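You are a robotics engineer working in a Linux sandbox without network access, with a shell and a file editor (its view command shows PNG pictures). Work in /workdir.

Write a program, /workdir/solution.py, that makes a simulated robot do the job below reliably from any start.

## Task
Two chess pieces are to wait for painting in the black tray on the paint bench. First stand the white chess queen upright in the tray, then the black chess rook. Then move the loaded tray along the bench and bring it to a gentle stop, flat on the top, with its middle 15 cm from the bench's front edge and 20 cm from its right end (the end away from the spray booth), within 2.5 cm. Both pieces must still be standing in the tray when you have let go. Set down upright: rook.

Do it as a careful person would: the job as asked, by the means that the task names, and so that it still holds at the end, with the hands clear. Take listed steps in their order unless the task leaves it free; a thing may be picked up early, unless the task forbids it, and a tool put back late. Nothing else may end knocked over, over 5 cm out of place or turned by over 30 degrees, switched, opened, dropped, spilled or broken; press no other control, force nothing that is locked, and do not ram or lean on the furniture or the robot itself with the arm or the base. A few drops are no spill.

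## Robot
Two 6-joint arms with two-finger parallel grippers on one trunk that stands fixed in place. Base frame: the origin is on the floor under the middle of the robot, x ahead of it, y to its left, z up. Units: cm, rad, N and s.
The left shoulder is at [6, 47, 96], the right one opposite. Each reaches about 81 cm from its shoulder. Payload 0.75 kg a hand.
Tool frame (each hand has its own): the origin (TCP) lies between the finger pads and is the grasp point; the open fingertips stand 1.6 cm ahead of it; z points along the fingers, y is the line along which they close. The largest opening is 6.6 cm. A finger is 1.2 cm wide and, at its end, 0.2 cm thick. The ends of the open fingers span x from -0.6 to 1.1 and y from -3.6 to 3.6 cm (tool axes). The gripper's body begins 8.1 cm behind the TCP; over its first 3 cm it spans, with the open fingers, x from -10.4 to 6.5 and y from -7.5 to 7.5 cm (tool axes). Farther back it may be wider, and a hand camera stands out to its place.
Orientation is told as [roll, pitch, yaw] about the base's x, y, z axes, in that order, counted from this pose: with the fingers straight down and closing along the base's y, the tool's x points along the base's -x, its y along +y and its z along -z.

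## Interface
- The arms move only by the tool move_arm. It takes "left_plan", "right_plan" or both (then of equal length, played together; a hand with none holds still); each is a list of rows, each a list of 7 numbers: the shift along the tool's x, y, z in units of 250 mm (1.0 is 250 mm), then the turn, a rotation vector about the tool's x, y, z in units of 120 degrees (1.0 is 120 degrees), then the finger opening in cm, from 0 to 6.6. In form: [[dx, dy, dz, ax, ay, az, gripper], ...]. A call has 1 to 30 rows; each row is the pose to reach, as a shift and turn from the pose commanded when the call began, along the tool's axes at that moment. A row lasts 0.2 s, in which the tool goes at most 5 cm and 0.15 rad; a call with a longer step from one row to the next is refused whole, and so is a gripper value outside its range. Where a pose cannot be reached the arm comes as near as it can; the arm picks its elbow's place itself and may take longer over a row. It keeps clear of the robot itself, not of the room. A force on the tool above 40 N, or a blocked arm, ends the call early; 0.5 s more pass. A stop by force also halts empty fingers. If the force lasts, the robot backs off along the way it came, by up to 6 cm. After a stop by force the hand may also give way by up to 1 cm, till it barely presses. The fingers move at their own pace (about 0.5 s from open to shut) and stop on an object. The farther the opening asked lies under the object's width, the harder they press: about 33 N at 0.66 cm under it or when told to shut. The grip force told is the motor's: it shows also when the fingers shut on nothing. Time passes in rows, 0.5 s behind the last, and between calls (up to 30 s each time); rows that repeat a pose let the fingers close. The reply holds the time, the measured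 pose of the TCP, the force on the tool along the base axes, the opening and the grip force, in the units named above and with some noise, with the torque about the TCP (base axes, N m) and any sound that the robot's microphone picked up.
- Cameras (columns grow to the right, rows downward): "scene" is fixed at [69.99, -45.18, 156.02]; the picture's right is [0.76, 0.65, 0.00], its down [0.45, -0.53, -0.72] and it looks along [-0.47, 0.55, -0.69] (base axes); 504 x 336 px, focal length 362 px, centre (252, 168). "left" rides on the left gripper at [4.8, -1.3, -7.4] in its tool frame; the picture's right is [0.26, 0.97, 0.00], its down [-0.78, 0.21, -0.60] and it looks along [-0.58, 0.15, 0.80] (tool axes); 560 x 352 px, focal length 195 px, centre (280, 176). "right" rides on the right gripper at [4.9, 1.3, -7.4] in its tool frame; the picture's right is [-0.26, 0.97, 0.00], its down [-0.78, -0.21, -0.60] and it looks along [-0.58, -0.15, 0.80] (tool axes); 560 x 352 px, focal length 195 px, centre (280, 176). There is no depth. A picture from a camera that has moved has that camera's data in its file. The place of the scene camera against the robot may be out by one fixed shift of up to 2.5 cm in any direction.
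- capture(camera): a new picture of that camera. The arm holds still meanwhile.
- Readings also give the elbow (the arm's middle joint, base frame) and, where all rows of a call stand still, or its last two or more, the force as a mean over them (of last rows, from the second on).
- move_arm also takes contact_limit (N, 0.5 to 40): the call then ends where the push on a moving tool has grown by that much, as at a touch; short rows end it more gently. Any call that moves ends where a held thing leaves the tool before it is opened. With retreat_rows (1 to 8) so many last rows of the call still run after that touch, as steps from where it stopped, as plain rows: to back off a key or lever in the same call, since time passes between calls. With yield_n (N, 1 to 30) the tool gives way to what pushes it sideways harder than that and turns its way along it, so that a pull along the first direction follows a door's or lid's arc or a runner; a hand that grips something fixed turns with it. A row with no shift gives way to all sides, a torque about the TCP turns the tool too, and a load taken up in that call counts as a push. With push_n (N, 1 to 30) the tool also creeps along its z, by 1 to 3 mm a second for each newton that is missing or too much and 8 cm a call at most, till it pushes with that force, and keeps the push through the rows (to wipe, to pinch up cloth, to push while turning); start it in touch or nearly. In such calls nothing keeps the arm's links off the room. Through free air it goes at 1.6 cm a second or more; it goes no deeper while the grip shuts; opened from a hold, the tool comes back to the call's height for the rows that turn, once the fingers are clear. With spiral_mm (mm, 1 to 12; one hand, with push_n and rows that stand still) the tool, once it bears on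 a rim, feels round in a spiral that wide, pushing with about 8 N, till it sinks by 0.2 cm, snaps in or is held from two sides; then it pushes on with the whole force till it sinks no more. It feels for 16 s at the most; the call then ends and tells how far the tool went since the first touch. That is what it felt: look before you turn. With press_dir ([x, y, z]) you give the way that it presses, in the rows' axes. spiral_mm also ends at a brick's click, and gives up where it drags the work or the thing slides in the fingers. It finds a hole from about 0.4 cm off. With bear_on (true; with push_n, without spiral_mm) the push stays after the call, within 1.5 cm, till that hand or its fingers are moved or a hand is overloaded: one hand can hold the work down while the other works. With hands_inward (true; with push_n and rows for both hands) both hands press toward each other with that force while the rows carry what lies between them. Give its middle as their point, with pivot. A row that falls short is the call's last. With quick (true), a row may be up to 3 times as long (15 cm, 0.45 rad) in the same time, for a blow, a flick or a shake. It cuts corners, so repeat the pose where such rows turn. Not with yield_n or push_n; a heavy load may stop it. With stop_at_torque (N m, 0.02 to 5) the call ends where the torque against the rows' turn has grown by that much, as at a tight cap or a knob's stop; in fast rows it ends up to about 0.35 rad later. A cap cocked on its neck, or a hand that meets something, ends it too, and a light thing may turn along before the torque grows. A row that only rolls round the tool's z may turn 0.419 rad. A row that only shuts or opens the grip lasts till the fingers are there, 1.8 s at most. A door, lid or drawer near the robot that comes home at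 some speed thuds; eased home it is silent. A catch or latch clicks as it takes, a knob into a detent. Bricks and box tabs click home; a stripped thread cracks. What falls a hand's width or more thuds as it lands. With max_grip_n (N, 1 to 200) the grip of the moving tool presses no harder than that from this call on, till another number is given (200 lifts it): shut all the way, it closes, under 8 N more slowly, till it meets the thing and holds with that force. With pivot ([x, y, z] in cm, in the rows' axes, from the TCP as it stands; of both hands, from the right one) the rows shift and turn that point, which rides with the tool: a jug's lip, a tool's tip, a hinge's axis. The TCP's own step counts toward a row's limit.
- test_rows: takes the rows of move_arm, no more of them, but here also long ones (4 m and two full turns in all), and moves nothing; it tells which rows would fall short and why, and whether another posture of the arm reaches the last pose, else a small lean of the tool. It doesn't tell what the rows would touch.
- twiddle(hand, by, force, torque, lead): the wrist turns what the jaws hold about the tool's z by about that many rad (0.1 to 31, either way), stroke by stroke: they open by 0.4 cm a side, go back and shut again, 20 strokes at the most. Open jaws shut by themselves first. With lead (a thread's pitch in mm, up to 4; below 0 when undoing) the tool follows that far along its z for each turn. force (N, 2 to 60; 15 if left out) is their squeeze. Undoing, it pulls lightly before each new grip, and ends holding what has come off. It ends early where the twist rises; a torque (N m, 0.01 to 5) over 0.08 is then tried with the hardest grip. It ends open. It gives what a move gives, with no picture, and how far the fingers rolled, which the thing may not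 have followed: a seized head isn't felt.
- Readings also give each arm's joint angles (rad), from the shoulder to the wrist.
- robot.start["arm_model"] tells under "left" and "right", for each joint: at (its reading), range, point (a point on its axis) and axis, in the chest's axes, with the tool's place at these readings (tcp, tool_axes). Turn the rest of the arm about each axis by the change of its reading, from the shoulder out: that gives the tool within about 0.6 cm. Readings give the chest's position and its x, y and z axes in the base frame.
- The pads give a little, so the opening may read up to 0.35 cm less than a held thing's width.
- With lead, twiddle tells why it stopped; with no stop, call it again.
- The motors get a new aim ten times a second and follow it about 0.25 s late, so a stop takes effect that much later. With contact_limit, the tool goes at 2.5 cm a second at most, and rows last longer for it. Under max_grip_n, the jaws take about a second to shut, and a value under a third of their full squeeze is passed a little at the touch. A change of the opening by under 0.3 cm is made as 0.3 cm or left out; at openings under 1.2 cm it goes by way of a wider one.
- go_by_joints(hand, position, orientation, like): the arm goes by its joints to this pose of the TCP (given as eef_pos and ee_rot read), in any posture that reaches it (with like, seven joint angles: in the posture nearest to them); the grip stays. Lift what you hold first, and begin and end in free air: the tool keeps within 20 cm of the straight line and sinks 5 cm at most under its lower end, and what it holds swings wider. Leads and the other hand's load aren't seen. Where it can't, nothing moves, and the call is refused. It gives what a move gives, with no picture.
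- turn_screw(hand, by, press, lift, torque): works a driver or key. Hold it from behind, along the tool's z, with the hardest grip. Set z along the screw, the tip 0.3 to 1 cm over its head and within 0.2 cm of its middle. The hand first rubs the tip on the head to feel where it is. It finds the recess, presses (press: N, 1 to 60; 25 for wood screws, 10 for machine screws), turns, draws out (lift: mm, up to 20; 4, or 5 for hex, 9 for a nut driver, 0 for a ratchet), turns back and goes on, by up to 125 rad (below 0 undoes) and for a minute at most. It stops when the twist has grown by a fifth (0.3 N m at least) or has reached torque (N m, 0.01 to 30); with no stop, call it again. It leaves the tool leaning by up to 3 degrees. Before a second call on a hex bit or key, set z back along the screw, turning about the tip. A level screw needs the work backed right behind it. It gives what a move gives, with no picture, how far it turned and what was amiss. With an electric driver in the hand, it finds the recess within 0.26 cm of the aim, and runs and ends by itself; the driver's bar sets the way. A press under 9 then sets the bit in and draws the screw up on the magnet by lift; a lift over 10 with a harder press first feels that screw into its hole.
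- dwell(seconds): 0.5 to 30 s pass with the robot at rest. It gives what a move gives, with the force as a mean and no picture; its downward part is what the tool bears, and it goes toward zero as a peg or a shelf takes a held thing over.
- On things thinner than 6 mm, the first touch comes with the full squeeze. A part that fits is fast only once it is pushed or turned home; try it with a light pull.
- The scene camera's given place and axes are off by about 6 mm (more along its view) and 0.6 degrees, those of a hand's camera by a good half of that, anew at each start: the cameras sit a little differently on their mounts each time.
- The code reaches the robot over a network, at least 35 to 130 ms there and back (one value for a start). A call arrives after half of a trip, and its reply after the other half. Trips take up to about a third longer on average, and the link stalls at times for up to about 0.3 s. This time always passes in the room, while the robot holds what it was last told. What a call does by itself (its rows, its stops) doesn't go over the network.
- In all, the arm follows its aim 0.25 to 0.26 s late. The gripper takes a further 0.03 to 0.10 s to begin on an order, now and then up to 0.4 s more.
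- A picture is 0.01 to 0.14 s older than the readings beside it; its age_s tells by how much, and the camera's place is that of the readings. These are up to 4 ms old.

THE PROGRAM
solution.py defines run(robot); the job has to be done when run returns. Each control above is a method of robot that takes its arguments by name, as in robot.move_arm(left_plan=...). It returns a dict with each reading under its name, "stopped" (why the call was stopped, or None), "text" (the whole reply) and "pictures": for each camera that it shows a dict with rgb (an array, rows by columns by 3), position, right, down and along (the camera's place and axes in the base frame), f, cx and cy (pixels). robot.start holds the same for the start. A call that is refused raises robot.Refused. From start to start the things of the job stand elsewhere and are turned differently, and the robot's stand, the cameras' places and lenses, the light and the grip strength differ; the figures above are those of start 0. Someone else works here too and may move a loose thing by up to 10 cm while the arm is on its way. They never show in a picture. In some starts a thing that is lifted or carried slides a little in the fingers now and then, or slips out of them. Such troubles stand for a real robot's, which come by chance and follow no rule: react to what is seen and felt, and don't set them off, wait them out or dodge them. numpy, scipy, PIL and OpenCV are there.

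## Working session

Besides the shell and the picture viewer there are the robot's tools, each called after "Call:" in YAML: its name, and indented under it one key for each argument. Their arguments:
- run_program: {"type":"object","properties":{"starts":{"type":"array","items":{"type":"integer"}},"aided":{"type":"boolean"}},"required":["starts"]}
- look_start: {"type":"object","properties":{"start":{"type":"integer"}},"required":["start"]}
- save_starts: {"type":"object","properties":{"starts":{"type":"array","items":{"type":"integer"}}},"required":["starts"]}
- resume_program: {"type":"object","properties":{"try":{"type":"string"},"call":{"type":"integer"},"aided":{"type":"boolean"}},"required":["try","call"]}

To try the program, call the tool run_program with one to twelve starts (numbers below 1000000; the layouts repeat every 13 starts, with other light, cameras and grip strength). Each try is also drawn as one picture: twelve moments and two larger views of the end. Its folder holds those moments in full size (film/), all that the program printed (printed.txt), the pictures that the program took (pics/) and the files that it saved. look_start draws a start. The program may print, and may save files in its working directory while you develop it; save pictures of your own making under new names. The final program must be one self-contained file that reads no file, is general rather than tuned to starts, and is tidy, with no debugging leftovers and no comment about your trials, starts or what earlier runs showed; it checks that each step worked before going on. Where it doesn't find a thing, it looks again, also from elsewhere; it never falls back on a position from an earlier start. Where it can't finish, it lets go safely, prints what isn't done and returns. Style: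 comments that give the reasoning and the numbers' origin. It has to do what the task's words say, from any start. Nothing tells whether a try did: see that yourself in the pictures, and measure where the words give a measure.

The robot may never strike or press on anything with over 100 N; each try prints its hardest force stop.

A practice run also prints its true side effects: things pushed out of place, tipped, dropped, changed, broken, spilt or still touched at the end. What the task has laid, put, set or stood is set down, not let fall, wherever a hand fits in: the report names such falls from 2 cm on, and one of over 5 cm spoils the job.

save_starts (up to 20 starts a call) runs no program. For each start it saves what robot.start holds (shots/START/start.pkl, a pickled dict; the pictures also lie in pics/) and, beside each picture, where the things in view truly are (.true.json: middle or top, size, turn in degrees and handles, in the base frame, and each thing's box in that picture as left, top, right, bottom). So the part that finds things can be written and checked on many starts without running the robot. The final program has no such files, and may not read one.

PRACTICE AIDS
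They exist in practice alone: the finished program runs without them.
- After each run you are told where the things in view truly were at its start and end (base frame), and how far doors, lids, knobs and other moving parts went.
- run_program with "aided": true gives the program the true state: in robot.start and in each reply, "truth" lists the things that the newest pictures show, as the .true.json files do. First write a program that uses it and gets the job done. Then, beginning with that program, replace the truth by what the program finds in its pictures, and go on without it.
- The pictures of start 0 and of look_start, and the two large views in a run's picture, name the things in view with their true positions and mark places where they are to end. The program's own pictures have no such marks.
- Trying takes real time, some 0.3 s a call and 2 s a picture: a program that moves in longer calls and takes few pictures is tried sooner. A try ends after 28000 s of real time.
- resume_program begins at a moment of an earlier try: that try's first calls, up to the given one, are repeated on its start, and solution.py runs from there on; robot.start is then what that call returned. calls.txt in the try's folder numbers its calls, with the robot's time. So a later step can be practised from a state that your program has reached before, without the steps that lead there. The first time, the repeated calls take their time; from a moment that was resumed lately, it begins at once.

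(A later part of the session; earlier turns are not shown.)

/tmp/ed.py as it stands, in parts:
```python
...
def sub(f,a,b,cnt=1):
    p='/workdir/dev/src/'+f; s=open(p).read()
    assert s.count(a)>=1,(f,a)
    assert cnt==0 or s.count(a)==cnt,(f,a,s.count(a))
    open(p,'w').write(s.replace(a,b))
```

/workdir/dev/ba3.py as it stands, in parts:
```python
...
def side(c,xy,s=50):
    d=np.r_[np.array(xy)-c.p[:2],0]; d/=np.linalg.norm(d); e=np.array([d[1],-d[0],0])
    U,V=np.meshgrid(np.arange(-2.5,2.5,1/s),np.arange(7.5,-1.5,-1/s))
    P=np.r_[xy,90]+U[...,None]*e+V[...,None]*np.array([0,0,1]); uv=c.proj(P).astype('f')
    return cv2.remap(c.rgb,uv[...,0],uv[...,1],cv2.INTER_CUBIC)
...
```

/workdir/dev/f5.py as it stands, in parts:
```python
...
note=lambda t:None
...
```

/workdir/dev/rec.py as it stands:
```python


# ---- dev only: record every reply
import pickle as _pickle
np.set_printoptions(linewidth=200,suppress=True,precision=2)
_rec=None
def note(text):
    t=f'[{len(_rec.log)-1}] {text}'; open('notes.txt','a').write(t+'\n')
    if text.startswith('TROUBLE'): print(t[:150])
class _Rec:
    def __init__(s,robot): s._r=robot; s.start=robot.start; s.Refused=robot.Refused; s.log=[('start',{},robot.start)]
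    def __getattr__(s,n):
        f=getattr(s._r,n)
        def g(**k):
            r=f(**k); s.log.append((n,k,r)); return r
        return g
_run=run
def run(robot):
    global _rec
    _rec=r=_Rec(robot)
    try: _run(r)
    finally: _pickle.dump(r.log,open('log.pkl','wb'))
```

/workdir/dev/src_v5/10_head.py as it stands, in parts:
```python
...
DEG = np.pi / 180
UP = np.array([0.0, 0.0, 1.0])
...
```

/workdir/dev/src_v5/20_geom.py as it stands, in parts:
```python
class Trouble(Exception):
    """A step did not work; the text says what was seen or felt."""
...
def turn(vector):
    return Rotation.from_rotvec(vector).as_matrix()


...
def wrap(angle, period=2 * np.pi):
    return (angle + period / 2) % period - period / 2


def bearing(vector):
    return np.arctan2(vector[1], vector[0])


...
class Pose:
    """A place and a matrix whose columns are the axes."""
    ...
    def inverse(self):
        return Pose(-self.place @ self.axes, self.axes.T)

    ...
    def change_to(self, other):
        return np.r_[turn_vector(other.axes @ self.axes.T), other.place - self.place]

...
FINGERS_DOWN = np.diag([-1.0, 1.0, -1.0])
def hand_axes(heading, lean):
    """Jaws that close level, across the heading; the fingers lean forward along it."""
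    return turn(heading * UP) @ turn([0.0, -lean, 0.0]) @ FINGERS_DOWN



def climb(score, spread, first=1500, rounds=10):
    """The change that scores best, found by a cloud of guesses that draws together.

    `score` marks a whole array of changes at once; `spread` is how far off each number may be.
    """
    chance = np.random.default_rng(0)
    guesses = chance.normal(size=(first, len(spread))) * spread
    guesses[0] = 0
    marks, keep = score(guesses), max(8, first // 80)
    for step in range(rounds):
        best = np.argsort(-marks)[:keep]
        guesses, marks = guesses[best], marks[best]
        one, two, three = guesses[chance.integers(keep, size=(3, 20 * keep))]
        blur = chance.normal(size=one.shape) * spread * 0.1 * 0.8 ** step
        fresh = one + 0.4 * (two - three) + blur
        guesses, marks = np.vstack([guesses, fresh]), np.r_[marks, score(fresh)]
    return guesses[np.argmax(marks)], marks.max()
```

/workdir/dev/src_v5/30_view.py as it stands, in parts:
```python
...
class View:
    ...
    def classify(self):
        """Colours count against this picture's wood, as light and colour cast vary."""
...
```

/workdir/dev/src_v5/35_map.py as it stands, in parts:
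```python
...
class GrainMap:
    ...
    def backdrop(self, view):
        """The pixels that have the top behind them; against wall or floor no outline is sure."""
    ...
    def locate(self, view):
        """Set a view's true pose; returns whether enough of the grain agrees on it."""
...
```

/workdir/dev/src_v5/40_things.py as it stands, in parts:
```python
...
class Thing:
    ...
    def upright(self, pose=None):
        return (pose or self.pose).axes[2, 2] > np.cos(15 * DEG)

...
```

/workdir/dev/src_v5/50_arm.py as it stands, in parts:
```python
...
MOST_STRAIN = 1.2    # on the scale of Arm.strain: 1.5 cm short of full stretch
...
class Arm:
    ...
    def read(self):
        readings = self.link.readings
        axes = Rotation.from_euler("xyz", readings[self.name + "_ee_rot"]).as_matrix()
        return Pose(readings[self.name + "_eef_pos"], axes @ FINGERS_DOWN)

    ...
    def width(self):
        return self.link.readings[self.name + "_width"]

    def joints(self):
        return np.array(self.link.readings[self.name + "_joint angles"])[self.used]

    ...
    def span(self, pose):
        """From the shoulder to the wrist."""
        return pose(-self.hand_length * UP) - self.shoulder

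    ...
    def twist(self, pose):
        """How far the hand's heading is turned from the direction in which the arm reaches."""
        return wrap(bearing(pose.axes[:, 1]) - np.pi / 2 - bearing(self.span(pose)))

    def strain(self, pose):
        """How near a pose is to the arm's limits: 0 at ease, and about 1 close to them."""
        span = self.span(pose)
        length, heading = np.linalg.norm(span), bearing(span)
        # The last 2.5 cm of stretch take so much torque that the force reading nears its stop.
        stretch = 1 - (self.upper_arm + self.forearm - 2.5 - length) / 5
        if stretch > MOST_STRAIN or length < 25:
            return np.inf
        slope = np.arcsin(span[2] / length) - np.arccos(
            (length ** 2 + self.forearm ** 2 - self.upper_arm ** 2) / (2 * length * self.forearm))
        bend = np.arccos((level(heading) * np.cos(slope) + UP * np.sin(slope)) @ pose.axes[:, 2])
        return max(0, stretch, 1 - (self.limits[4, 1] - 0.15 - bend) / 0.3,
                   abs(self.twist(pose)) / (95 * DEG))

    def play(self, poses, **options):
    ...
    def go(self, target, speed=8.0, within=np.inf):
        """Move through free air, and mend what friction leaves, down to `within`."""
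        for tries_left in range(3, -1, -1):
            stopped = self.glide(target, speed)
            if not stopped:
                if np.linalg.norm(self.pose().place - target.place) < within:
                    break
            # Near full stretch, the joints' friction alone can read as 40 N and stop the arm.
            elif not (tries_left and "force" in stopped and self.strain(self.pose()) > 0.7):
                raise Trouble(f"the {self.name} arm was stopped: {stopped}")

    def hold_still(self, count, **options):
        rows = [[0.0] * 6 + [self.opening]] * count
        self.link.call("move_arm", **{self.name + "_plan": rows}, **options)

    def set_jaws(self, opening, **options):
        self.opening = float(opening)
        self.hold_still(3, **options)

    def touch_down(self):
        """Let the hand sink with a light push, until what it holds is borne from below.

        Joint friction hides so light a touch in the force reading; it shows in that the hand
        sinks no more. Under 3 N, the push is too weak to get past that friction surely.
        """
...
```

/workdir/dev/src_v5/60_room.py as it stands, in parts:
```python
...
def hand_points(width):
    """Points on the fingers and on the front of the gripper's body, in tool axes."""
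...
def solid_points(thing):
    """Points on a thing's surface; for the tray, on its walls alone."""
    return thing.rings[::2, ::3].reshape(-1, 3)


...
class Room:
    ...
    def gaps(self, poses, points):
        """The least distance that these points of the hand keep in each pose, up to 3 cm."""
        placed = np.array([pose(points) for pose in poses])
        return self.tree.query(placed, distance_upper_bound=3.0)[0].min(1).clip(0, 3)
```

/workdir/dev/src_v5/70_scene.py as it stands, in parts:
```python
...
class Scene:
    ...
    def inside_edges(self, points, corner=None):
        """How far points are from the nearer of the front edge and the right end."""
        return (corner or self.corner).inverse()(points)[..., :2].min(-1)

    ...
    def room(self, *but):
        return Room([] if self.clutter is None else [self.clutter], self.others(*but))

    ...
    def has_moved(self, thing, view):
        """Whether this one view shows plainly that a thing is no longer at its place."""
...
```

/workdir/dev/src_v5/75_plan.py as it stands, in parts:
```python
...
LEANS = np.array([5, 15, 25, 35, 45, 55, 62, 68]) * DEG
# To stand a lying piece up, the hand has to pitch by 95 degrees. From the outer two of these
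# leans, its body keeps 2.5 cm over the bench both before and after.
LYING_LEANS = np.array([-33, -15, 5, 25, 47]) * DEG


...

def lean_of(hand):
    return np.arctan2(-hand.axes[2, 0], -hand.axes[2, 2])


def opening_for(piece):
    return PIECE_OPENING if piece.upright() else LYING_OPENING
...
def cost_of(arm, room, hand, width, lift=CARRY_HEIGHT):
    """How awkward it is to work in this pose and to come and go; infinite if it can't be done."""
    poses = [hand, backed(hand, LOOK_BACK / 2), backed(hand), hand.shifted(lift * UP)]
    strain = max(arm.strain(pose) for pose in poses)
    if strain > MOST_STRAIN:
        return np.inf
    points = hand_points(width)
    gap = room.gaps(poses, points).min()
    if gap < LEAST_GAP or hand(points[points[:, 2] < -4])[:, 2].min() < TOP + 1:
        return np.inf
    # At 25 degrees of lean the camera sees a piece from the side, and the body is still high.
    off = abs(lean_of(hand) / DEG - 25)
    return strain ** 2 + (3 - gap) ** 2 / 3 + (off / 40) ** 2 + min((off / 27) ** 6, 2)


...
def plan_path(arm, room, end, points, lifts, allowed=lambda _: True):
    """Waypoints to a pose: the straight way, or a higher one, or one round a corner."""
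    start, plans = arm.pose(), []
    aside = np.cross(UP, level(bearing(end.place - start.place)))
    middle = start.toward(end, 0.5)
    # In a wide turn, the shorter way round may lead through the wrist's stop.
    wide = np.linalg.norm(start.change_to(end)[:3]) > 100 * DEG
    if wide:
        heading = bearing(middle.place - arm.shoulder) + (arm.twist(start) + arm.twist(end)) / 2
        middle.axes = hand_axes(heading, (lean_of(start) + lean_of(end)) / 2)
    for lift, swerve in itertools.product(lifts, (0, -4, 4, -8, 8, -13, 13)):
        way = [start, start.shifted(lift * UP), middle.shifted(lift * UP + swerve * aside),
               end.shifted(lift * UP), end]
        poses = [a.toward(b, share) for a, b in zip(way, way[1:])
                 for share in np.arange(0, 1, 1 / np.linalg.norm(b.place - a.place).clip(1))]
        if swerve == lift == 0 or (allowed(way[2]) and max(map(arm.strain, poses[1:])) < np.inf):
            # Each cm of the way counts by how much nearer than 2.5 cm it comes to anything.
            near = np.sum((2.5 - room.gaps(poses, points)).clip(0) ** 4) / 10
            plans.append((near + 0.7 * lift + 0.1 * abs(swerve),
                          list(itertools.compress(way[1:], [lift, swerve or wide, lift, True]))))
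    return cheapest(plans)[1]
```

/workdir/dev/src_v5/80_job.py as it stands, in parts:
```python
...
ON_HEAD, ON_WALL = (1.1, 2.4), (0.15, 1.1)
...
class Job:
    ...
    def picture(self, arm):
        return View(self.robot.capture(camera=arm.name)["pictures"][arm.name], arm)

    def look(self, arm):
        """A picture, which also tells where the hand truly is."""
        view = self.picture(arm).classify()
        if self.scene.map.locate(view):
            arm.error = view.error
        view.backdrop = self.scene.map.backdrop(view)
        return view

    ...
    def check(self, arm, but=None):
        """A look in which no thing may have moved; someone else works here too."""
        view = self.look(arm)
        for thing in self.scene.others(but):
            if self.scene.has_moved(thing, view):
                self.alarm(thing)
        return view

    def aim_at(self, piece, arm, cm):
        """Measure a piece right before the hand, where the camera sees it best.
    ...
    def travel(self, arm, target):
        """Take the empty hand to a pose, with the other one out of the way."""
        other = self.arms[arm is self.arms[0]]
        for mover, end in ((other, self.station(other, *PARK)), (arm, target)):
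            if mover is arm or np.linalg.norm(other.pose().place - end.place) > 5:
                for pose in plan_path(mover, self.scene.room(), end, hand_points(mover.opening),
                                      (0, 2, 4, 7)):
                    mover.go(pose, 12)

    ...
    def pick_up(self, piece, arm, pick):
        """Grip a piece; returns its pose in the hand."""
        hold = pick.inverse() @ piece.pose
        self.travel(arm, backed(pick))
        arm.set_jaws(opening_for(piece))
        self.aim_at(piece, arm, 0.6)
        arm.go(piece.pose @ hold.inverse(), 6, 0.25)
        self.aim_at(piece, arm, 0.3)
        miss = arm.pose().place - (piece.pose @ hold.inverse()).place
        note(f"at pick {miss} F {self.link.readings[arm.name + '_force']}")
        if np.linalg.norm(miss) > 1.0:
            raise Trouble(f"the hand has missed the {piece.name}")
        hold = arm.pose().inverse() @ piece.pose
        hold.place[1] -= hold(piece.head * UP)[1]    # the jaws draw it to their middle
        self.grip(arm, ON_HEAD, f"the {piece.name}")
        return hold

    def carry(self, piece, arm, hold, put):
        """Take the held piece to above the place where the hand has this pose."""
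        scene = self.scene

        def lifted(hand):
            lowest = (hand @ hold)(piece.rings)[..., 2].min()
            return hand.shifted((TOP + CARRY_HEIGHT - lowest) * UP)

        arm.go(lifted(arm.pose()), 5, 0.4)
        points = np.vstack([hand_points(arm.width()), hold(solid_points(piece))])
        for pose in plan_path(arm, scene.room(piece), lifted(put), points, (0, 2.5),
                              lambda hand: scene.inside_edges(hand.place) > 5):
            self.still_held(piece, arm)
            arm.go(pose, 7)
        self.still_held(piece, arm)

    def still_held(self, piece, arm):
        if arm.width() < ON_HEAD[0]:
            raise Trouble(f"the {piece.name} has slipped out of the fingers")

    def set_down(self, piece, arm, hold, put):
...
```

```bash
cd /workdir/dev; cat > /tmp/e.py <<'EOF'
exec(open('/tmp/ed.py').read())
sub('20_geom.py','''    return turn(heading * UP) @ turn([0.0, -lean, 0.0]) @ FINGERS_DOWN


''','''    return turn(heading * UP) @ turn([0.0, -lean, 0.0]) @ FINGERS_DOWN


def lean_of(hand):
    return np.arctan2(-hand.axes[2, 0], -hand.axes[2, 2])


def rolled(hand, angle):
    return Pose(hand.place, hand.axes @ turn(angle * UP))


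def unrolled(hand):
    """A leaning hand that is rolled over, put back with its camera on the low side."""
    fingers = hand.axes[:, 2]
    lean = np.arccos(np.clip(-fingers[2], -1, 1))
    if lean - lean_of(hand) < 25 * DEG:    # more than errors in the readings could make
        return hand
    return Pose(hand.place, hand_axes(bearing(fingers), lean))

''')
sub('75_plan.py','''def lean_of(hand):
    return np.arctan2(-hand.axes[2, 0], -hand.axes[2, 2])


''','')
sub('75_plan.py','''# To stand a lying piece up, the hand has to pitch by 95 degrees. From the outer two of these
# leans, its body keeps 2.5 cm over the bench both before and after.
LYING_LEANS = np.array([-33, -15, 5, 25, 47]) * DEG
''','''# A lying piece is stood up by half a roll of the hand. That tips it by twice the fingers' lean,
# which must thus be half of its 95 degrees. The steeper grips take it out of tight places.
LYING_LEANS = np.array([5, 25, 47]) * DEG
''')
sub('75_plan.py','''    points = hand_points(width)
    gap =''','''    points, usual = hand_points(width), unrolled(hand)
    if usual is not hand:    # it has to roll over before, and back after
        poses += [rolled(pose, step * 30 * DEG) for pose in poses[2:] for step in range(1, 12)]
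    gap =''')
sub('75_plan.py','off = abs(lean_of(hand) / DEG - 25)','off = abs(lean_of(usual) / DEG - 25)')
sub('75_plan.py','''        if swerve == lift == 0 or (allowed(way[2]) and max(map(arm.strain, poses[1:])) < np.inf):
            # Each cm of the way counts by how much nearer than 2.5 cm it comes to anything.
            near = np.sum((2.5 - room.gaps(poses, points)).clip(0) ** 4) / 10
            plans.append((near + 0.7 * lift + 0.1 * abs(swerve),
''','''        doubtful = max(map(arm.strain, poses[1:])) > 1.4    # a joint is at or near its stop
        if swerve == lift == 0 or (allowed(way[2]) and not doubtful):
            # Each cm of the way counts by how much nearer than 2.5 cm it comes to anything.
            near = np.sum((2.5 - room.gaps(poses, points)).clip(0) ** 4) / 10
            plans.append((near + 0.7 * lift + 0.1 * abs(swerve) + 10 * doubtful,
''')
sub('50_arm.py','''        return wrap(bearing(pose.axes[:, 1]) - np.pi / 2 - bearing(self.span(pose)))
''','''        return wrap(bearing(unrolled(pose).axes[:, 1]) - np.pi / 2 - bearing(self.span(pose)))
''')
sub('50_arm.py','''        if stretch > MOST_STRAIN or length < 25:
            return np.inf
''','''        # Half a roll from an untwisted hand, the wrist's last joint is at its stop.
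        twist, least_twist = abs(self.twist(pose)), 30 * DEG * (unrolled(pose) is not pose)
        if stretch > MOST_STRAIN or length < 25 or twist < least_twist:
            return np.inf
''')
sub('50_arm.py','''        return max(0, stretch, 1 - (self.limits[4, 1] - 0.15 - bend) / 0.3,
                   abs(self.twist(pose)) / (95 * DEG))
''','''        return max(stretch, 1 - (self.limits[4, 1] - 0.15 - bend) / 0.3, twist / (95 * DEG))
''')
sub('50_arm.py','''                raise Trouble(f"the {self.name} arm was stopped: {stopped}")
''','''                raise Trouble(f"the {self.name} arm was stopped: {stopped}")
        miss = self.pose().change_to(target)
        note(f"go miss {np.linalg.norm(miss[3:]):.2f} {np.linalg.norm(miss[:3]) / DEG:.1f}")
        if np.linalg.norm(miss[3:]) > 3 or np.linalg.norm(miss[:3]) > 15 * DEG:
            raise Trouble(f"the {self.name} arm has fallen short")

    def roll_steps(self, goal):
        """Poses that roll the hand about its fingers into a goal's axes, if it is far from them.

        Of the two ways round, it is the one that does not lead through the last joint's stop.
        """
        hand, joint = self.pose(), self.joints()[-1] * (self.spins[-1] @ self.tool.axes[:, 2])
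        angle = wrap(joint + bearing(goal.axes[:, 0] @ hand.axes)) - joint
        return [rolled(hand, angle * step / 4) for step in range(1, 5) if abs(angle) > 25 * DEG]
''')
sub('80_job.py','''            if mover is arm or np.linalg.norm(other.pose().place - end.place) > 5:
''','''            if mover is arm or np.linalg.norm(other.pose().place - end.place) > 5:
                for pose in mover.roll_steps(unrolled(mover.pose())):
                    mover.go(pose)
''')
sub('80_job.py','''        arm.go(lifted(arm.pose()), 5, 0.4)
        points = np.vstack([hand_points(arm.width()), hold(solid_points(piece))])
        for pose in plan_path(arm, scene.room(piece), lifted(put), points, (0, 2.5),
                              lambda hand: scene.inside_edges(hand.place) > 5):
            self.still_held(piece, arm)
            arm.go(pose, 7)
        self.still_held(piece, arm)

    def still_held(self, piece, arm):
        if arm.width() < ON_HEAD[0]:
            raise Trouble(f"the {piece.name} has slipped out of the fingers")
''','''        def take_through(poses, speed=7, within=np.inf):
            for pose in poses:
                arm.go(pose, speed, within)
                if arm.width() < ON_HEAD[0]:
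                    raise Trouble(f"the {piece.name} has slipped out of the fingers")

        points = np.vstack([hand_points(arm.width()), hold(solid_points(piece))])
        take_through([lifted(arm.pose())], 5, 0.4)
        take_through(map(lifted, arm.roll_steps(unrolled(arm.pose()))))
        take_through(plan_path(arm, scene.room(piece), lifted(unrolled(put)), points, (0, 2.5),
                               lambda hand: scene.inside_edges(hand.place) > 5))
        take_through(map(lifted, arm.roll_steps(put)))
''')
sub('80_job.py','''        self.aim_at(piece, arm, 0.3)
        miss = arm.pose().place - (piece.pose @ hold.inverse()).place
        note(f"at pick {miss} F {self.link.readings[arm.name + '_force']}")
        if np.linalg.norm(miss) > 1.0:
            raise Trouble(f"the hand has missed the {piece.name}")
''','''        if piece.upright():
            self.aim_at(piece, arm, 0.3)
        miss = arm.pose().place - (piece.pose @ hold.inverse()).place
        note(f"at pick {miss} F {self.link.readings[arm.name + '_force']}")
        if np.linalg.norm(miss) > 1.0:
            raise Trouble(f"the hand has missed the {piece.name}")
        if not piece.upright():    # the tips have to get under its middle, 0.9 cm over the floor
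            arm.touch_down()
''')
sub('80_job.py','''        view = self.picture(arm).classify()
        if self.scene.map.locate(view):
            arm.error = view.error
        view.backdrop = self.scene.map.backdrop(view)
''','''        view = self.picture(arm).classify()
        view.located = self.scene.map.locate(view)
        arm.error, view.backdrop = view.error, self.scene.map.backdrop(view)
''')
sub('80_job.py','''            if self.scene.has_moved(thing, view):''','''            if view.located and self.scene.has_moved(thing, view):''')
EOF
python /tmp/e.py; python mk.py dev; python f5.py
```

```text
1713 lines
[[-3.05 -1.82  0.03 -3.05 -1.83 -3.05]
 [ 3.05  1.22  3.11  3.05  2.2   3.05]] 19.971775083852727 30.5818393822216 29.998054936945497 [ 5.98 46.99 95.99]
corner [ 34.5  -25.59  90.  ]
[[44.0, 0.0], [50.0, 0.0], [44.0, 6.0], [44.0, -6.0], [56.0, 0.0]]
38 2 0:infl25 30:infl25 60:infl5 90:1.9l47 120:1.6l47 150:1.8l47 180:2.3l47 210:1.8r47 240:1.6r47 270:1.9r47 300:2.4r47 330:infl25  0.4s
43 0 0:infl25 30:infr25 60:infr25 90:3.8l47 120:1.6l47 150:1.7l47 180:2.2r47 210:1.7r47 240:1.6r47 270:1.9r47 300:2.5r47 330:infl25  0.3s
38 -12 0:infr5 30:infr5 60:infr5 90:1.8l47 120:1.6l47 150:1.8l47 180:2.2r47 210:1.7r47 240:1.7r47 270:2.1r47 300:4.0r47 330:infl47  0.4s
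50 -5 0:infr25 30:infr25 60:infr25 90:infr47 120:-- 150:1.7l47 180:2.0r47 210:1.7r47 240:3.5r47 270:3.8r47 300:infl47 330:infl47  0.1s
40 20 0:infl5 30:infl5 60:2.9l47 90:2.3l47 120:1.8l47 150:1.6l47 180:2.1l47 210:2.7l47 240:infl5 270:infl5 300:infl5 330:infl5  0.3s
```

```bash
cd /workdir/dev; python mk.py dev resume; grep -n "left the tool\|blocked" /workdir/runs/026_start300/calls.txt | cut -c1-200 | head; sed -n 48,62p /workdir/runs/026_start307/calls.txt | cut -c1-160
```

```text
1727 lines
48 119.3 s move_arm
49 121.4 s move_arm
50 121.5 s capture
51 123.9 s move_arm
52 124.0 s capture
53 126.5 s move_arm
54 128.8 s move_arm
55 130.2 s move_arm
56 131.2 s move_arm
57 134.9 s move_arm
58 136.3 s move_arm
59 136.4 s capture
60 139.4 s move_arm
61 139.5 s capture
62 142.6 s move_arm
```

Call:
resume_program:
  try: "026_start307"
  call: 60

```text
start 307: the program ran to its end; ended at 385 s after 105 calls; force stops 0; side effects: none; picture: runs/029_start307/film.png
truly, at the start (base frame, cm): printed queen middle [37.2, -3.0, 92.9], turned 117.0 degrees; vat top [55.4, 13.9, 90.4], turned 90.0 degrees; printed rook middle [35.9, 1.8, 92.3], turned 132.0 degrees; resin vat middle [55.4, 13.9, 91.5], turned 90.0 degrees; paint bench front top top [48.5, 12.5, 90.0], turned -90.0 degrees; printed mount middle [48.7, -19.5, 91.0], turned 90.0 degrees; sponge middle [67.0, -10.0, 91.6]; paint bench second drawer middle [55.0, 7.3, 76.8], slid to 0.0 (shut 0.0, open 36.0)
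truly, at the end (base frame, cm): printed queen middle [49.8, -7.3, 93.3], turned 146.0 degrees; vat top [49.8, -4.7, 90.4], turned 90.0 degrees; printed rook middle [50.2, -1.8, 92.7], turned -176.0 degrees; resin vat middle [49.8, -4.7, 91.5], turned 90.0 degrees; paint bench front top top [48.5, 12.5, 90.0], turned -90.0 degrees; printed mount middle [48.7, -19.5, 91.0], turned 90.0 degrees
truly, parts that move: paint bench second drawer slides from 0 (shut) to 360 (open) mm: 0 at the start, 0 to 0 on the way, 0 at the end; spray cleaner trigger turns from 0 (shut) to 20 (open) degrees: -0 at the start, -0 to -0 on the way, -0 at the end
start has ['arm_model', 'pictures', 'chest position']
Done.
```

```bash
cd /workdir/runs/029_start307; grep -v "go miss\|hypothesis\|glance\| look " notes.txt | cut -c1-170; grep "go miss" notes.txt | awk '{print $4,$5}' | sort -n | tail -5
```

```text
[24] corner [ 34.37 -25.56  90.  ] 1.1
[24] find tray [55.47 13.74 91.5 ] axis [0. 0. 1.] 0.81 shown 6.59
[24] find queen [55.29 11.01 93.3 ] axis [0. 0. 1.] 0.85 shown 7.48
[24] find rook [38.05 -2.42 91.12] axis [ 0.02 -1.   -0.09] 0.72 shown 4.29
[24] way 0.0 cost 1.95
[24] plan rook right lean 47 head -269 strain 0.53 tilt 0.0
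[27] follow rook [ 0.06 -0.15] 0.71 shown 0.95
[28] at pick [ 0.1  -0.02 -0.12] F [-10.6, -10.3, 1.8]
[29] touch [0.19 0.24 0.01] F [-4.17, -6.39, 7.37] w 3.21
[30] grip 1.57
[30] put lean -47 head -104 strain 0.35 at [44.  0. 90.]
[39] touch [-0.02  0.   -1.2 ] F [2.06, 1.18, 5.9] w 1.55
[40] touch [ 0.02  0.06 -0.04] F [3.04, 1.76, 7.75] w 1.55
[40] down at [-0.11 -0.15  0.2 ]
[55] follow rook [-0.1   0.03] 0.79 shown 3.00
[55] way 0.0 cost 0.42
[55] plan rook left lean 35 head -45 strain 0.08 tilt 0.0
[59] follow rook [-0.04  0.01] 0.77 shown 1.00
[62] follow rook [0.01 0.05] 0.72 shown 1.00
[62] at pick [-0.01  0.01  0.04] F [-12.0, 15.7, -1.6]
[63] grip 1.6
[63] put lean 35 head -60 strain 0.37 at [55.49 16.34 90.4 ]
[69] touch [ 0.07 -0.04 -1.56] F [4.0, -1.31, 6.74] w 1.57
[70] touch [ 0.05 -0.04 -0.01] F [5.06, -1.18, 8.54] w 1.57
[70] down at [ 0.39 -0.03  0.14]
[80] follow tray [ 0.05 -0.05] 0.65 shown 2.51
[80] follow queen [0.03 0.04] 0.85 shown 2.73
[80] follow rook [-0.14  0.25] 0.85 shown 2.71
[80] slide left way [ -6.04 -18.96   0.  ] cost 1.74 lean 35 head 0 at [-0.78  7.65  3.02]
[86] grip 0.59
[86] at pinch [-0.09 -0.01 -0.07]
[87] slid [ 0.16  0.42 -0.22] F [-13.7, 22.5, -0.7] w 0.61
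[88] touch [ 0.23 -0.28 -0.01] F [-5.87, 10.73, 5.16] w 0.61
[99] follow tray [0.12 0.16] 0.66 shown 2.43
[99] follow queen [0.17 0.15] 0.85 shown 3.00
[99] follow rook [0.12 0.11] 0.96 shown 2.19
0.50 0.8
0.50 0.9
0.90 1.0
0.95 1.2
1.07 1.4
```

View /workdir/runs/029_start307/film.png

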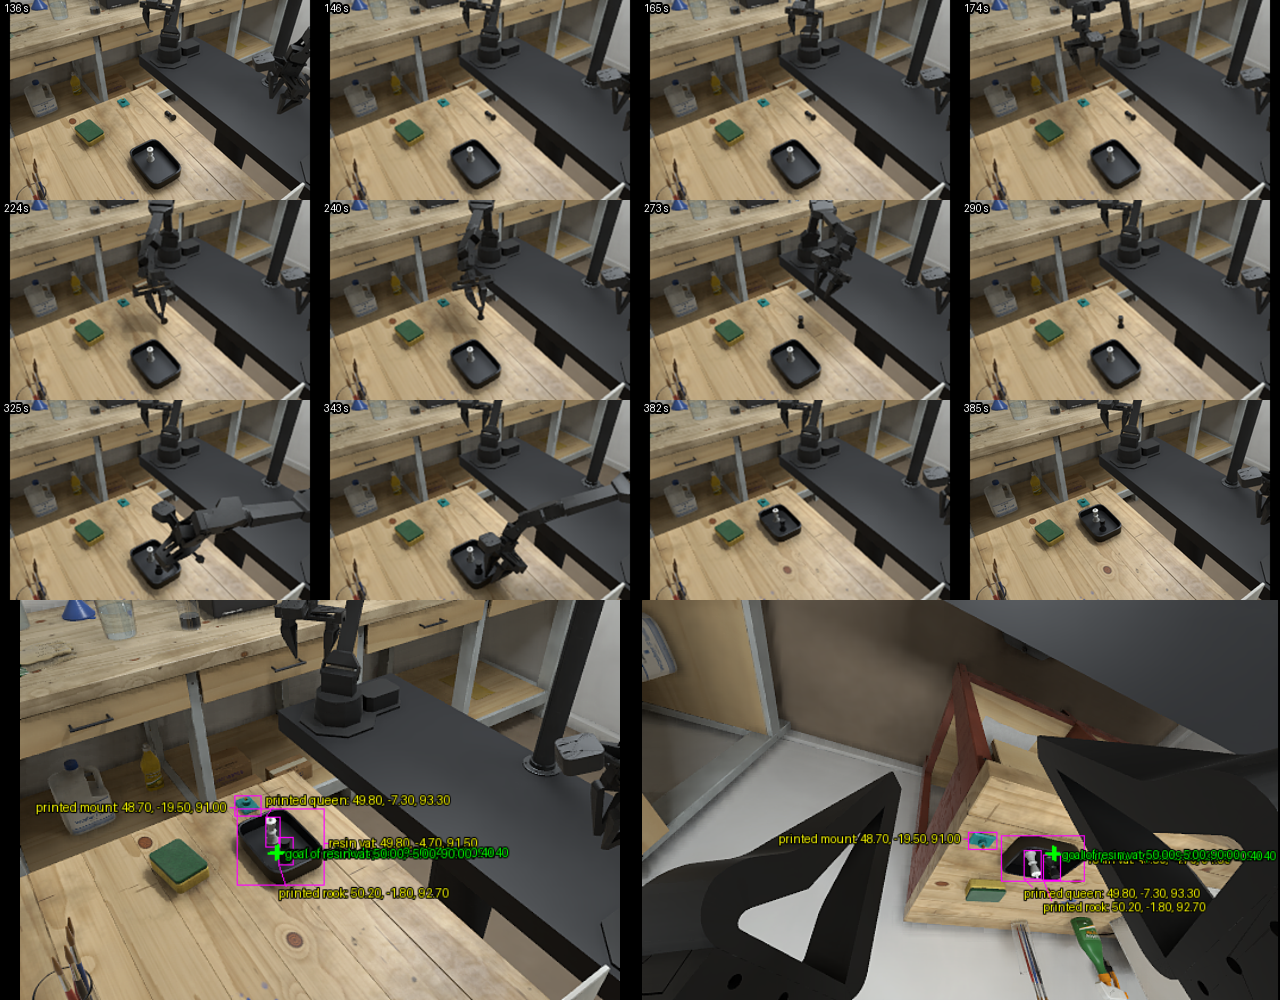

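```bash
cd /workdir/dev; python mk.py dev fault
```

```text
1742 lines
```

Call:
run_program:
  starts: [147,148,149,150,151,152,153,154,155,156,157,158]

```text
start 147: the program ran to its end; ended at 327 s after 150 calls; force stops 0; side effects: chess piece was dropped, not set down; printed queen was let fall 6 cm into its place; picture: runs/030_start147/film.png
truly, at the start (base frame, cm): printed queen middle [50.4, -11.2, 92.9], turned 128.0 degrees; vat top [49.6, 12.4, 90.4], turned 90.0 degrees; printed rook middle [63.0, -6.3, 92.3], turned 163.0 degrees; resin vat middle [49.6, 12.4, 91.5], turned 90.0 degrees; paint bench front top top [48.5, 7.5, 90.0], turned -90.0 degrees; printed mount middle [60.2, -24.5, 91.0], turned 90.0 degrees; sponge middle [67.0, -15.0, 91.6]; paint bench second drawer middle [55.0, 2.3, 76.8], slid to 0.0 (shut 0.0, open 36.0)
truly, at the end (base frame, cm): printed queen middle [46.6, -13.8, 93.3], turned 138.0 degrees; vat top [49.2, -9.2, 90.4], turned 87.0 degrees; printed rook middle [49.6, -6.4, 92.7], turned 175.0 degrees; resin vat middle [49.2, -9.2, 91.5], turned 87.0 degrees; paint bench front top top [48.5, 7.5, 90.0], turned -90.0 degrees; printed mount middle [60.2, -24.5, 91.0], turned 90.0 degrees
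truly, parts that move: paint bench second drawer slides from 0 (shut) to 360 (open) mm: 0 at the start, 0 to 0 on the way, 0 at the end; spray cleaner trigger turns from 0 (shut) to 20 (open) degrees: -0 at the start, -0 to -0 on the way, -0 at the end
Setback: the left arm was stopped: the held thing left the tool.
Done.

start 148: the program ran to its end; ended at 487 s after 212 calls; force stops 0; side effects: none; picture: runs/030_start148/film.png
truly, at the start (base frame, cm): printed queen middle [48.4, 9.4, 92.9], turned -46.0 degrees; vat top [38.4, 18.6, 90.4], turned 90.0 degrees; printed rook middle [41.8, 1.8, 92.3], turned 151.0 degrees; resin vat middle [38.4, 18.6, 91.5], turned 90.0 degrees; paint bench front top top [38.5, 17.5, 90.0], turned -90.0 degrees; printed mount middle [52.4, -14.5, 91.0], turned 90.0 degrees; sponge middle [57.0, -5.0, 91.6]; paint bench second drawer middle [45.0, 12.3, 76.8], slid to 0.0 (shut 0.0, open 36.0)
truly, at the end (base frame, cm): printed queen middle [39.4, -2.4, 93.3], turned 60.0 degrees; vat top [39.5, -0.1, 90.4], turned 89.0 degrees; printed rook middle [39.9, 2.9, 92.7], turned 141.0 degrees; resin vat middle [39.5, -0.1, 91.5], turned 89.0 degrees; paint bench front top top [38.5, 17.5, 90.0], turned -90.0 degrees; printed mount middle [52.4, -14.5, 91.0], turned 90.0 degrees
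truly, parts that move: paint bench second drawer slides from 0 (shut) to 360 (open) mm: 0 at the start, 0 to 0 on the way, 0 at the end; spray cleaner trigger turns from 0 (shut) to 20 (open) degrees: -0 at the start, -0 to -0 on the way, -0 at the end
Setback: the left arm was stopped: the held thing left the tool.
Setback: the rook is not where it was.
Done.

start 149: the program ran to its end; ended at 418 s after 180 calls; force stops 0; side effects: none; picture: runs/030_start149/film.png
truly, at the start (base frame, cm): printed queen middle [46.5, 1.0, 92.9], turned -115.0 degrees; vat top [35.9, 32.6, 90.4], turned 90.0 degrees; printed rook middle [41.6, 0.7, 92.3], turned 82.0 degrees; resin vat middle [35.9, 32.6, 91.5], turned 90.0 degrees; paint bench front top top [38.5, 17.5, 90.0], turned -90.0 degrees; paint bench second drawer middle [45.0, 12.3, 76.8], slid to 0.0 (shut 0.0, open 36.0); sponge middle [57.0, -5.0, 91.6]; printed mount middle [50.5, -14.5, 91.0], turned 90.0 degrees
truly, at the end (base frame, cm): printed queen middle [39.2, -2.0, 93.3], turned -136.0 degrees; vat top [39.2, 0.4, 90.4], turned 87.0 degrees; printed rook middle [39.3, 3.4, 92.7], turned 131.0 degrees; resin vat middle [39.2, 0.4, 91.5], turned 87.0 degrees; paint bench front top top [38.5, 17.5, 90.0], turned -90.0 degrees; printed mount middle [50.5, -14.5, 91.0], turned 90.0 degrees
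truly, parts that move: paint bench second drawer slides from 0 (shut) to 360 (open) mm: 0 at the start, 0 to 0 on the way, 0 at the end; spray cleaner trigger turns from 0 (shut) to 20 (open) degrees: -0 at the start, -0 to -0 on the way, -0 at the end; paint bench first drawer slides from 0 (shut) to 360 (open) mm: 0 at the start, 0 to 0 on the way, 0 at the end
Setback: the rook is not where it was.
Setback: the left arm was stopped: the held thing left the tool.
Done.

start 150: the program ran to its end; ended at 597 s after 257 calls; force stops 0; side effects: chess piece tipped; chess piece was dropped, not set down; printed queen was let fall 6 cm into its place; picture: runs/030_start150/film.png
truly, at the start (base frame, cm): printed queen middle [51.1, 6.6, 92.9], turned 75.0 degrees; vat top [39.9, 34.1, 90.4], turned 90.0 degrees; printed rook middle [43.7, -16.0, 92.3], turned 48.0 degrees; resin vat middle [39.9, 34.1, 91.5], turned 90.0 degrees; paint bench front top top [38.5, 17.5, 90.0], turned -90.0 degrees; printed mount middle [50.3, -14.5, 91.0], turned 90.0 degrees; sponge middle [57.0, -5.0, 91.6]; paint bench second drawer middle [45.0, 12.3, 76.8], slid to 0.0 (shut 0.0, open 36.0)
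truly, at the end (base frame, cm): printed queen middle [38.2, 34.5, 91.3], turned 53.0 degrees; vat top [39.9, 34.1, 90.4], turned 90.0 degrees; printed rook middle [43.7, -16.0, 92.3], turned 48.0 degrees; resin vat middle [39.9, 34.1, 91.5], turned 90.0 degrees; paint bench front top top [38.5, 17.5, 90.0], turned -90.0 degrees; printed mount middle [50.3, -14.5, 91.0], turned 90.0 degrees; spray booth power switch middle [54.9, 62.0, 120.9], turned to -11.0 degrees (shut -11.0, open 11.0)
truly, parts that move: paint bench second drawer slides from 0 (shut) to 360 (open) mm: 0 at the start, 0 to 0 on the way, 0 at the end; spray booth power switch turns from -11 (shut) to 11 (open) degrees: -11 at the start, -11 to -11 on the way, -11 at the end; spray cleaner trigger turns from 0 (shut) to 20 (open) degrees: -0 at the start, -0 to -0 on the way, -0 at the end
Setback: the left arm was stopped: the held thing left the tool.
Setback: the left arm has fallen short.
Setback: the left arm has fallen short.
Setback: no hand can get at the queen.
Setback: no hand can get at the queen.
Setback: no hand can get at the queen.
Setback: no hand can get at the queen.
Setback: no hand can get at the queen.
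Setback: no hand can get at the queen.
Setback: no hand can get at the queen.
Setback: no hand can get at the queen.
Setback: no hand can get at the queen.
Setback: no hand can get at the queen.
Setback: no hand can get at the queen.
Setback: no hand can get at the queen.
Not done: stand the queen in the tray.
Not done: stand the rook in the tray.
Not done: move the tray to its place.

start 151: the program ran to its end; ended at 273 s after 123 calls; force stops 0; side effects: none; picture: runs/030_start151/film.png
truly, at the start (base frame, cm): printed queen middle [37.2, -3.0, 92.9], turned 116.0 degrees; vat top [55.4, 13.9, 90.4], turned 90.0 degrees; printed rook middle [35.9, 1.8, 92.3], turned 131.0 degrees; resin vat middle [55.4, 13.9, 91.5], turned 90.0 degrees; paint bench front top top [48.5, 12.5, 90.0], turned -90.0 degrees; printed mount middle [48.7, -19.5, 91.0], turned 90.0 degrees; sponge middle [67.0, -10.0, 91.6]
truly, at the end (base frame, cm): printed queen middle [50.3, -7.2, 93.3], turned 108.0 degrees; vat top [49.8, -4.8, 90.4], turned 90.0 degrees; printed rook middle [50.3, -1.6, 92.7], turned 134.0 degrees; resin vat middle [49.8, -4.8, 91.5], turned 90.0 degrees; paint bench front top top [48.5, 12.5, 90.0], turned -90.0 degrees; printed mount middle [48.7, -19.5, 91.0], turned 90.0 degrees
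truly, parts that move: paint bench second drawer slides from 0 (shut) to 360 (open) mm: 0 at the start, 0 to 0 on the way, 0 at the end; spray cleaner trigger turns from 0 (shut) to 20 (open) degrees: -0 at the start, -0 to -0 on the way, -0 at the end
Setback: the left arm was stopped: the held thing left the tool.
Done.

start 152: the program ran to its end; ended at 763 s after 317 calls; force stops 0; side effects: chess piece tipped; picture: runs/030_start152/film.png
truly, at the start (base frame, cm): printed queen middle [42.6, -2.3, 92.9], turned -33.0 degrees; vat top [35.2, 17.2, 90.4], turned 90.0 degrees; printed rook middle [36.5, -6.7, 92.3], turned -69.0 degrees; resin vat middle [35.2, 17.2, 91.5], turned 90.0 degrees; paint bench front top top [38.5, 12.5, 90.0], turned -90.0 degrees; printed mount middle [48.3, -19.5, 91.0], turned 90.0 degrees; sponge middle [57.0, -10.0, 91.6]; paint bench second drawer middle [45.0, 7.3, 76.8], slid to 0.0 (shut 0.0, open 36.0)
truly, at the end (base frame, cm): printed queen middle [35.4, 14.7, 93.3], turned -17.0 degrees; vat top [35.2, 17.2, 90.4], turned 90.0 degrees; printed rook middle [51.9, 7.8, 90.9], turned -30.0 degrees; resin vat middle [35.2, 17.2, 91.5], turned 90.0 degrees; paint bench front top top [38.5, 12.5, 90.0], turned -90.0 degrees; printed mount middle [48.3, -19.5, 91.0], turned 90.0 degrees
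truly, parts that move: paint bench second drawer slides from 0 (shut) to 360 (open) mm: 0 at the start, 0 to 0 on the way, 0 at the end; spray cleaner trigger turns from 0 (shut) to 20 (open) degrees: -0 at the start, -0 to -0 on the way, -0 at the end
Setback: the left arm was stopped: the held thing left the tool.
Setback: no hand can get at the rook.
Setback: no hand can get at the rook.
Setback: no hand can get at the rook.
Setback: no hand can get at the rook.
Setback: no hand can get at the rook.
Setback: no hand can get at the rook.
Setback: no hand can get at the rook.
Setback: no hand can get at the rook.
Setback: no hand can get at the rook.
Setback: no hand can get at the rook.
Setback: no hand can get at the rook.
Setback: no hand can get at the rook.
Setback: no hand can get at the rook.
Setback: no hand can get at the rook.
Not done: stand the rook in the tray.
Not done: move the tray to its place.

start 153: the program ran to its end; ended at 267 s after 123 calls; force stops 0; side effects: none; picture: runs/030_start153/film.png
truly, at the start (base frame, cm): printed queen middle [45.2, -3.1, 92.9], turned 69.0 degrees; vat top [50.8, 16.5, 90.4], turned 90.0 degrees; printed rook middle [52.6, 3.6, 92.3], turned -6.0 degrees; resin vat middle [50.8, 16.5, 91.5], turned 90.0 degrees; paint bench front top top [38.5, 12.5, 90.0], turned -90.0 degrees; printed mount middle [52.0, -19.5, 91.0], turned 90.0 degrees; sponge middle [57.0, -10.0, 91.6]; paint bench second drawer middle [45.0, 7.3, 76.8], slid to 0.0 (shut 0.0, open 36.0)
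truly, at the end (base frame, cm): printed queen middle [39.9, -7.7, 93.3], turned 73.0 degrees; vat top [39.8, -5.0, 90.4], turned 88.0 degrees; printed rook middle [39.8, -2.4, 92.7], turned -37.0 degrees; resin vat middle [39.8, -5.0, 91.5], turned 88.0 degrees; paint bench front top top [38.5, 12.5, 90.0], turned -90.0 degrees; printed mount middle [52.0, -19.5, 91.0], turned 90.0 degrees
truly, parts that move: paint bench second drawer slides from 0 (shut) to 360 (open) mm: 0 at the start, 0 to 0 on the way, 0 at the end; spray cleaner trigger turns from 0 (shut) to 20 (open) degrees: -0 at the start, -0 to -0 on the way, -0 at the end
Setback: the left arm was stopped: the held thing left the tool.
Done.

start 154: the program ran to its end; ended at 262 s after 121 calls; force stops 0; side effects: none; picture: runs/030_start154/film.png
truly, at the start (base frame, cm): printed queen middle [40.1, -2.9, 92.9], turned -21.0 degrees; vat top [57.1, 13.7, 90.4], turned 90.0 degrees; printed rook middle [45.7, -5.7, 92.3], turned 76.0 degrees; resin vat middle [57.1, 13.7, 91.5], turned 90.0 degrees; paint bench front top top [43.5, 12.5, 90.0], turned -90.0 degrees; printed mount middle [56.1, -19.5, 91.0], turned 90.0 degrees; sponge middle [62.0, -10.0, 91.6]; paint bench second drawer middle [50.0, 7.3, 76.8], slid to 0.0 (shut 0.0, open 36.0)
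truly, at the end (base frame, cm): printed queen middle [47.8, -7.5, 93.3], turned 17.0 degrees; vat top [44.5, -4.9, 90.4], turned 92.0 degrees; printed rook middle [44.7, -2.2, 92.7], turned 94.0 degrees; resin vat middle [44.5, -4.9, 91.5], turned 92.0 degrees; paint bench front top top [43.5, 12.5, 90.0], turned -90.0 degrees; printed mount middle [56.1, -19.5, 91.0], turned 90.0 degrees
truly, parts that move: paint bench second drawer slides from 0 (shut) to 360 (open) mm: 0 at the start, 0 to 0 on the way, 0 at the end; spray cleaner trigger turns from 0 (shut) to 20 (open) degrees: -0 at the start, -0 to -0 on the way, -0 at the end
Setback: the left arm was stopped: the held thing left the tool.
Done.

start 155: the program ran to its end; ended at 362 s after 160 calls; force stops 0; side effects: none; picture: runs/030_start155/film.png
truly, at the start (base frame, cm): printed queen middle [57.7, 13.5, 92.9], turned 116.0 degrees; vat top [41.2, 20.6, 90.4], turned 90.0 degrees; printed rook middle [46.5, -15.7, 92.3], turned 3.0 degrees; resin vat middle [41.2, 20.6, 91.5], turned 90.0 degrees; paint bench front top top [43.5, 17.5, 90.0], turned -90.0 degrees; printed mount middle [56.1, -14.5, 91.0], turned 90.0 degrees; sponge middle [62.0, -5.0, 91.6]; paint bench second drawer middle [50.0, 12.3, 76.8], slid to 0.0 (shut 0.0, open 36.0)
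truly, at the end (base frame, cm): printed queen middle [44.4, -3.4, 93.3], turned 99.0 degrees; vat top [44.7, -0.6, 90.4], turned 89.0 degrees; printed rook middle [44.6, 2.2, 92.7], turned -172.0 degrees; resin vat middle [44.7, -0.6, 91.5], turned 89.0 degrees; paint bench front top top [43.5, 17.5, 90.0], turned -90.0 degrees; printed mount middle [56.1, -14.5, 91.0], turned 90.0 degrees
truly, parts that move: paint bench second drawer slides from 0 (shut) to 360 (open) mm: 0 at the start, 0 to 0 on the way, 0 at the end; spray cleaner trigger turns from 0 (shut) to 20 (open) degrees: -0 at the start, -0 to -0 on the way, -0 at the end
Setback: the right arm was stopped: the held thing left the tool.
Done.

start 156: the program ran to its end; ended at 476 s after 210 calls; force stops 0; side effects: none; picture: runs/030_start156/film.png
truly, at the start (base frame, cm): printed queen middle [25.6, 10.1, 92.9], turned -157.0 degrees; vat top [45.9, 12.9, 90.4], turned 90.0 degrees; printed rook middle [42.1, -10.7, 92.3], turned 168.0 degrees; resin vat middle [45.9, 12.9, 91.5], turned 90.0 degrees; paint bench front top top [38.5, 12.5, 90.0], turned -90.0 degrees; printed mount middle [40.5, -19.5, 91.0], turned 90.0 degrees; sponge middle [57.0, -10.0, 91.6]; paint bench second drawer middle [45.0, 7.3, 76.8], slid to 0.0 (shut 0.0, open 36.0)
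truly, at the end (base frame, cm): printed queen middle [40.6, -7.7, 93.3], turned -147.0 degrees; vat top [39.7, -5.0, 90.4], turned 88.0 degrees; printed rook middle [40.4, -2.3, 92.7], turned -15.0 degrees; resin vat middle [39.7, -5.0, 91.5], turned 88.0 degrees; paint bench front top top [38.5, 12.5, 90.0], turned -90.0 degrees; printed mount middle [40.5, -19.5, 91.0], turned 90.0 degrees
truly, parts that move: paint bench second drawer slides from 0 (shut) to 360 (open) mm: 0 at the start, 0 to 0 on the way, 0 at the end; spray cleaner trigger turns from 0 (shut) to 20 (open) degrees: -0 at the start, -0 to -0 on the way, -0 at the end
Setback: the rook is not where it was.
Setback: the left arm was stopped: the held thing left the tool.
Setback: the right arm was stopped: stopped in row 6 (right hand): the held thing left the tool; the commanded pose is now the measured one.
Done.

start 157: the program ran to its end; ended at 768 s after 326 calls; force stops 0; side effects: chess piece tipped; picture: runs/030_start157/film.png
truly, at the start (base frame, cm): printed queen middle [53.9, 1.7, 92.9], turned 86.0 degrees; vat top [48.9, 18.6, 90.4], turned 90.0 degrees; printed rook middle [49.7, -12.8, 92.3], turned 139.0 degrees; resin vat middle [48.9, 18.6, 91.5], turned 90.0 degrees; paint bench front top top [43.5, 12.5, 90.0], turned -90.0 degrees; printed mount middle [55.0, -19.5, 91.0], turned 90.0 degrees; sponge middle [62.0, -10.0, 91.6]; paint bench second drawer middle [50.0, 7.3, 76.8], slid to 0.0 (shut 0.0, open 36.0)
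truly, at the end (base frame, cm): printed queen middle [38.2, -0.3, 90.9], turned 152.0 degrees; vat top [42.5, 16.9, 90.4], turned 90.0 degrees; printed rook middle [49.7, -12.8, 92.3], turned 139.0 degrees; resin vat middle [42.5, 16.9, 91.5], turned 90.0 degrees; paint bench front top top [43.5, 12.5, 90.0], turned -90.0 degrees; printed mount middle [55.0, -19.5, 91.0], turned 90.0 degrees; spray booth power switch middle [59.9, 57.0, 120.9], turned to -11.0 degrees (shut -11.0, open 11.0)
truly, parts that move: paint bench second drawer slides from 0 (shut) to 360 (open) mm: 0 at the start, 0 to 0 on the way, 0 at the end; spray booth power switch turns from -11 (shut) to 11 (open) degrees: -11 at the start, -11 to -11 on the way, -11 at the end; spray cleaner trigger turns from 0 (shut) to 20 (open) degrees: -0 at the start, -0 to -0 on the way, -0 at the end
Setback: the left arm was stopped: the held thing left the tool.
Setback: no hand can get at the queen.
Setback: no hand can get at the queen.
Setback: no hand can get at the queen.
Setback: no hand can get at the queen.
Setback: no hand can get at the queen.
Setback: no hand can get at the queen.
Setback: no hand can get at the queen.
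Setback: no hand can get at the queen.
Setback: no hand can get at the queen.
Setback: no hand can get at the queen.
Setback: no hand can get at the queen.
Setback: no hand can get at the queen.
Setback: no hand can get at the queen.
Setback: the tray is not where it was.
Not done: stand the queen in the tray.
Not done: stand the rook in the tray.
Not done: move the tray to its place.

start 158: the program ran to its end; ended at 444 s after 189 calls; force stops 0; side effects: none; picture: runs/030_start158/film.png
truly, at the start (base frame, cm): printed queen middle [33.5, -6.6, 92.9], turned -172.0 degrees; vat top [34.5, 23.3, 90.4], turned 90.0 degrees; printed rook middle [36.8, -13.1, 92.3], turned -138.0 degrees; resin vat middle [34.5, 23.3, 91.5], turned 90.0 degrees; paint bench front top top [38.5, 7.5, 90.0], turned -90.0 degrees; printed mount middle [48.3, -24.5, 91.0], turned 90.0 degrees; sponge middle [57.0, -15.0, 91.6]; paint bench second drawer middle [45.0, 2.3, 76.8], slid to 0.0 (shut 0.0, open 36.0)
truly, at the end (base frame, cm): printed queen middle [38.6, -11.9, 93.3], turned 140.0 degrees; vat top [39.4, -9.7, 90.4], turned 88.0 degrees; printed rook middle [39.7, -6.9, 92.7], turned -143.0 degrees; resin vat middle [39.4, -9.7, 91.5], turned 88.0 degrees; paint bench front top top [38.5, 7.5, 90.0], turned -90.0 degrees; printed mount middle [48.3, -24.5, 91.0], turned 90.0 degrees; sponge middle [57.0, -15.0, 91.6]
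truly, parts that move: paint bench second drawer slides from 0 (shut) to 360 (open) mm: 0 at the start, 0 to 0 on the way, 0 at the end; spray cleaner trigger turns from 0 (shut) to 20 (open) degrees: -0 at the start, -0 to -0 on the way, -0 at the end; paint bench first drawer slides from 0 (shut) to 360 (open) mm: 0 at the start, 0 to 0 on the way, 0 at the end
Setback: the left arm was stopped: the held thing left the tool.
Done.
```

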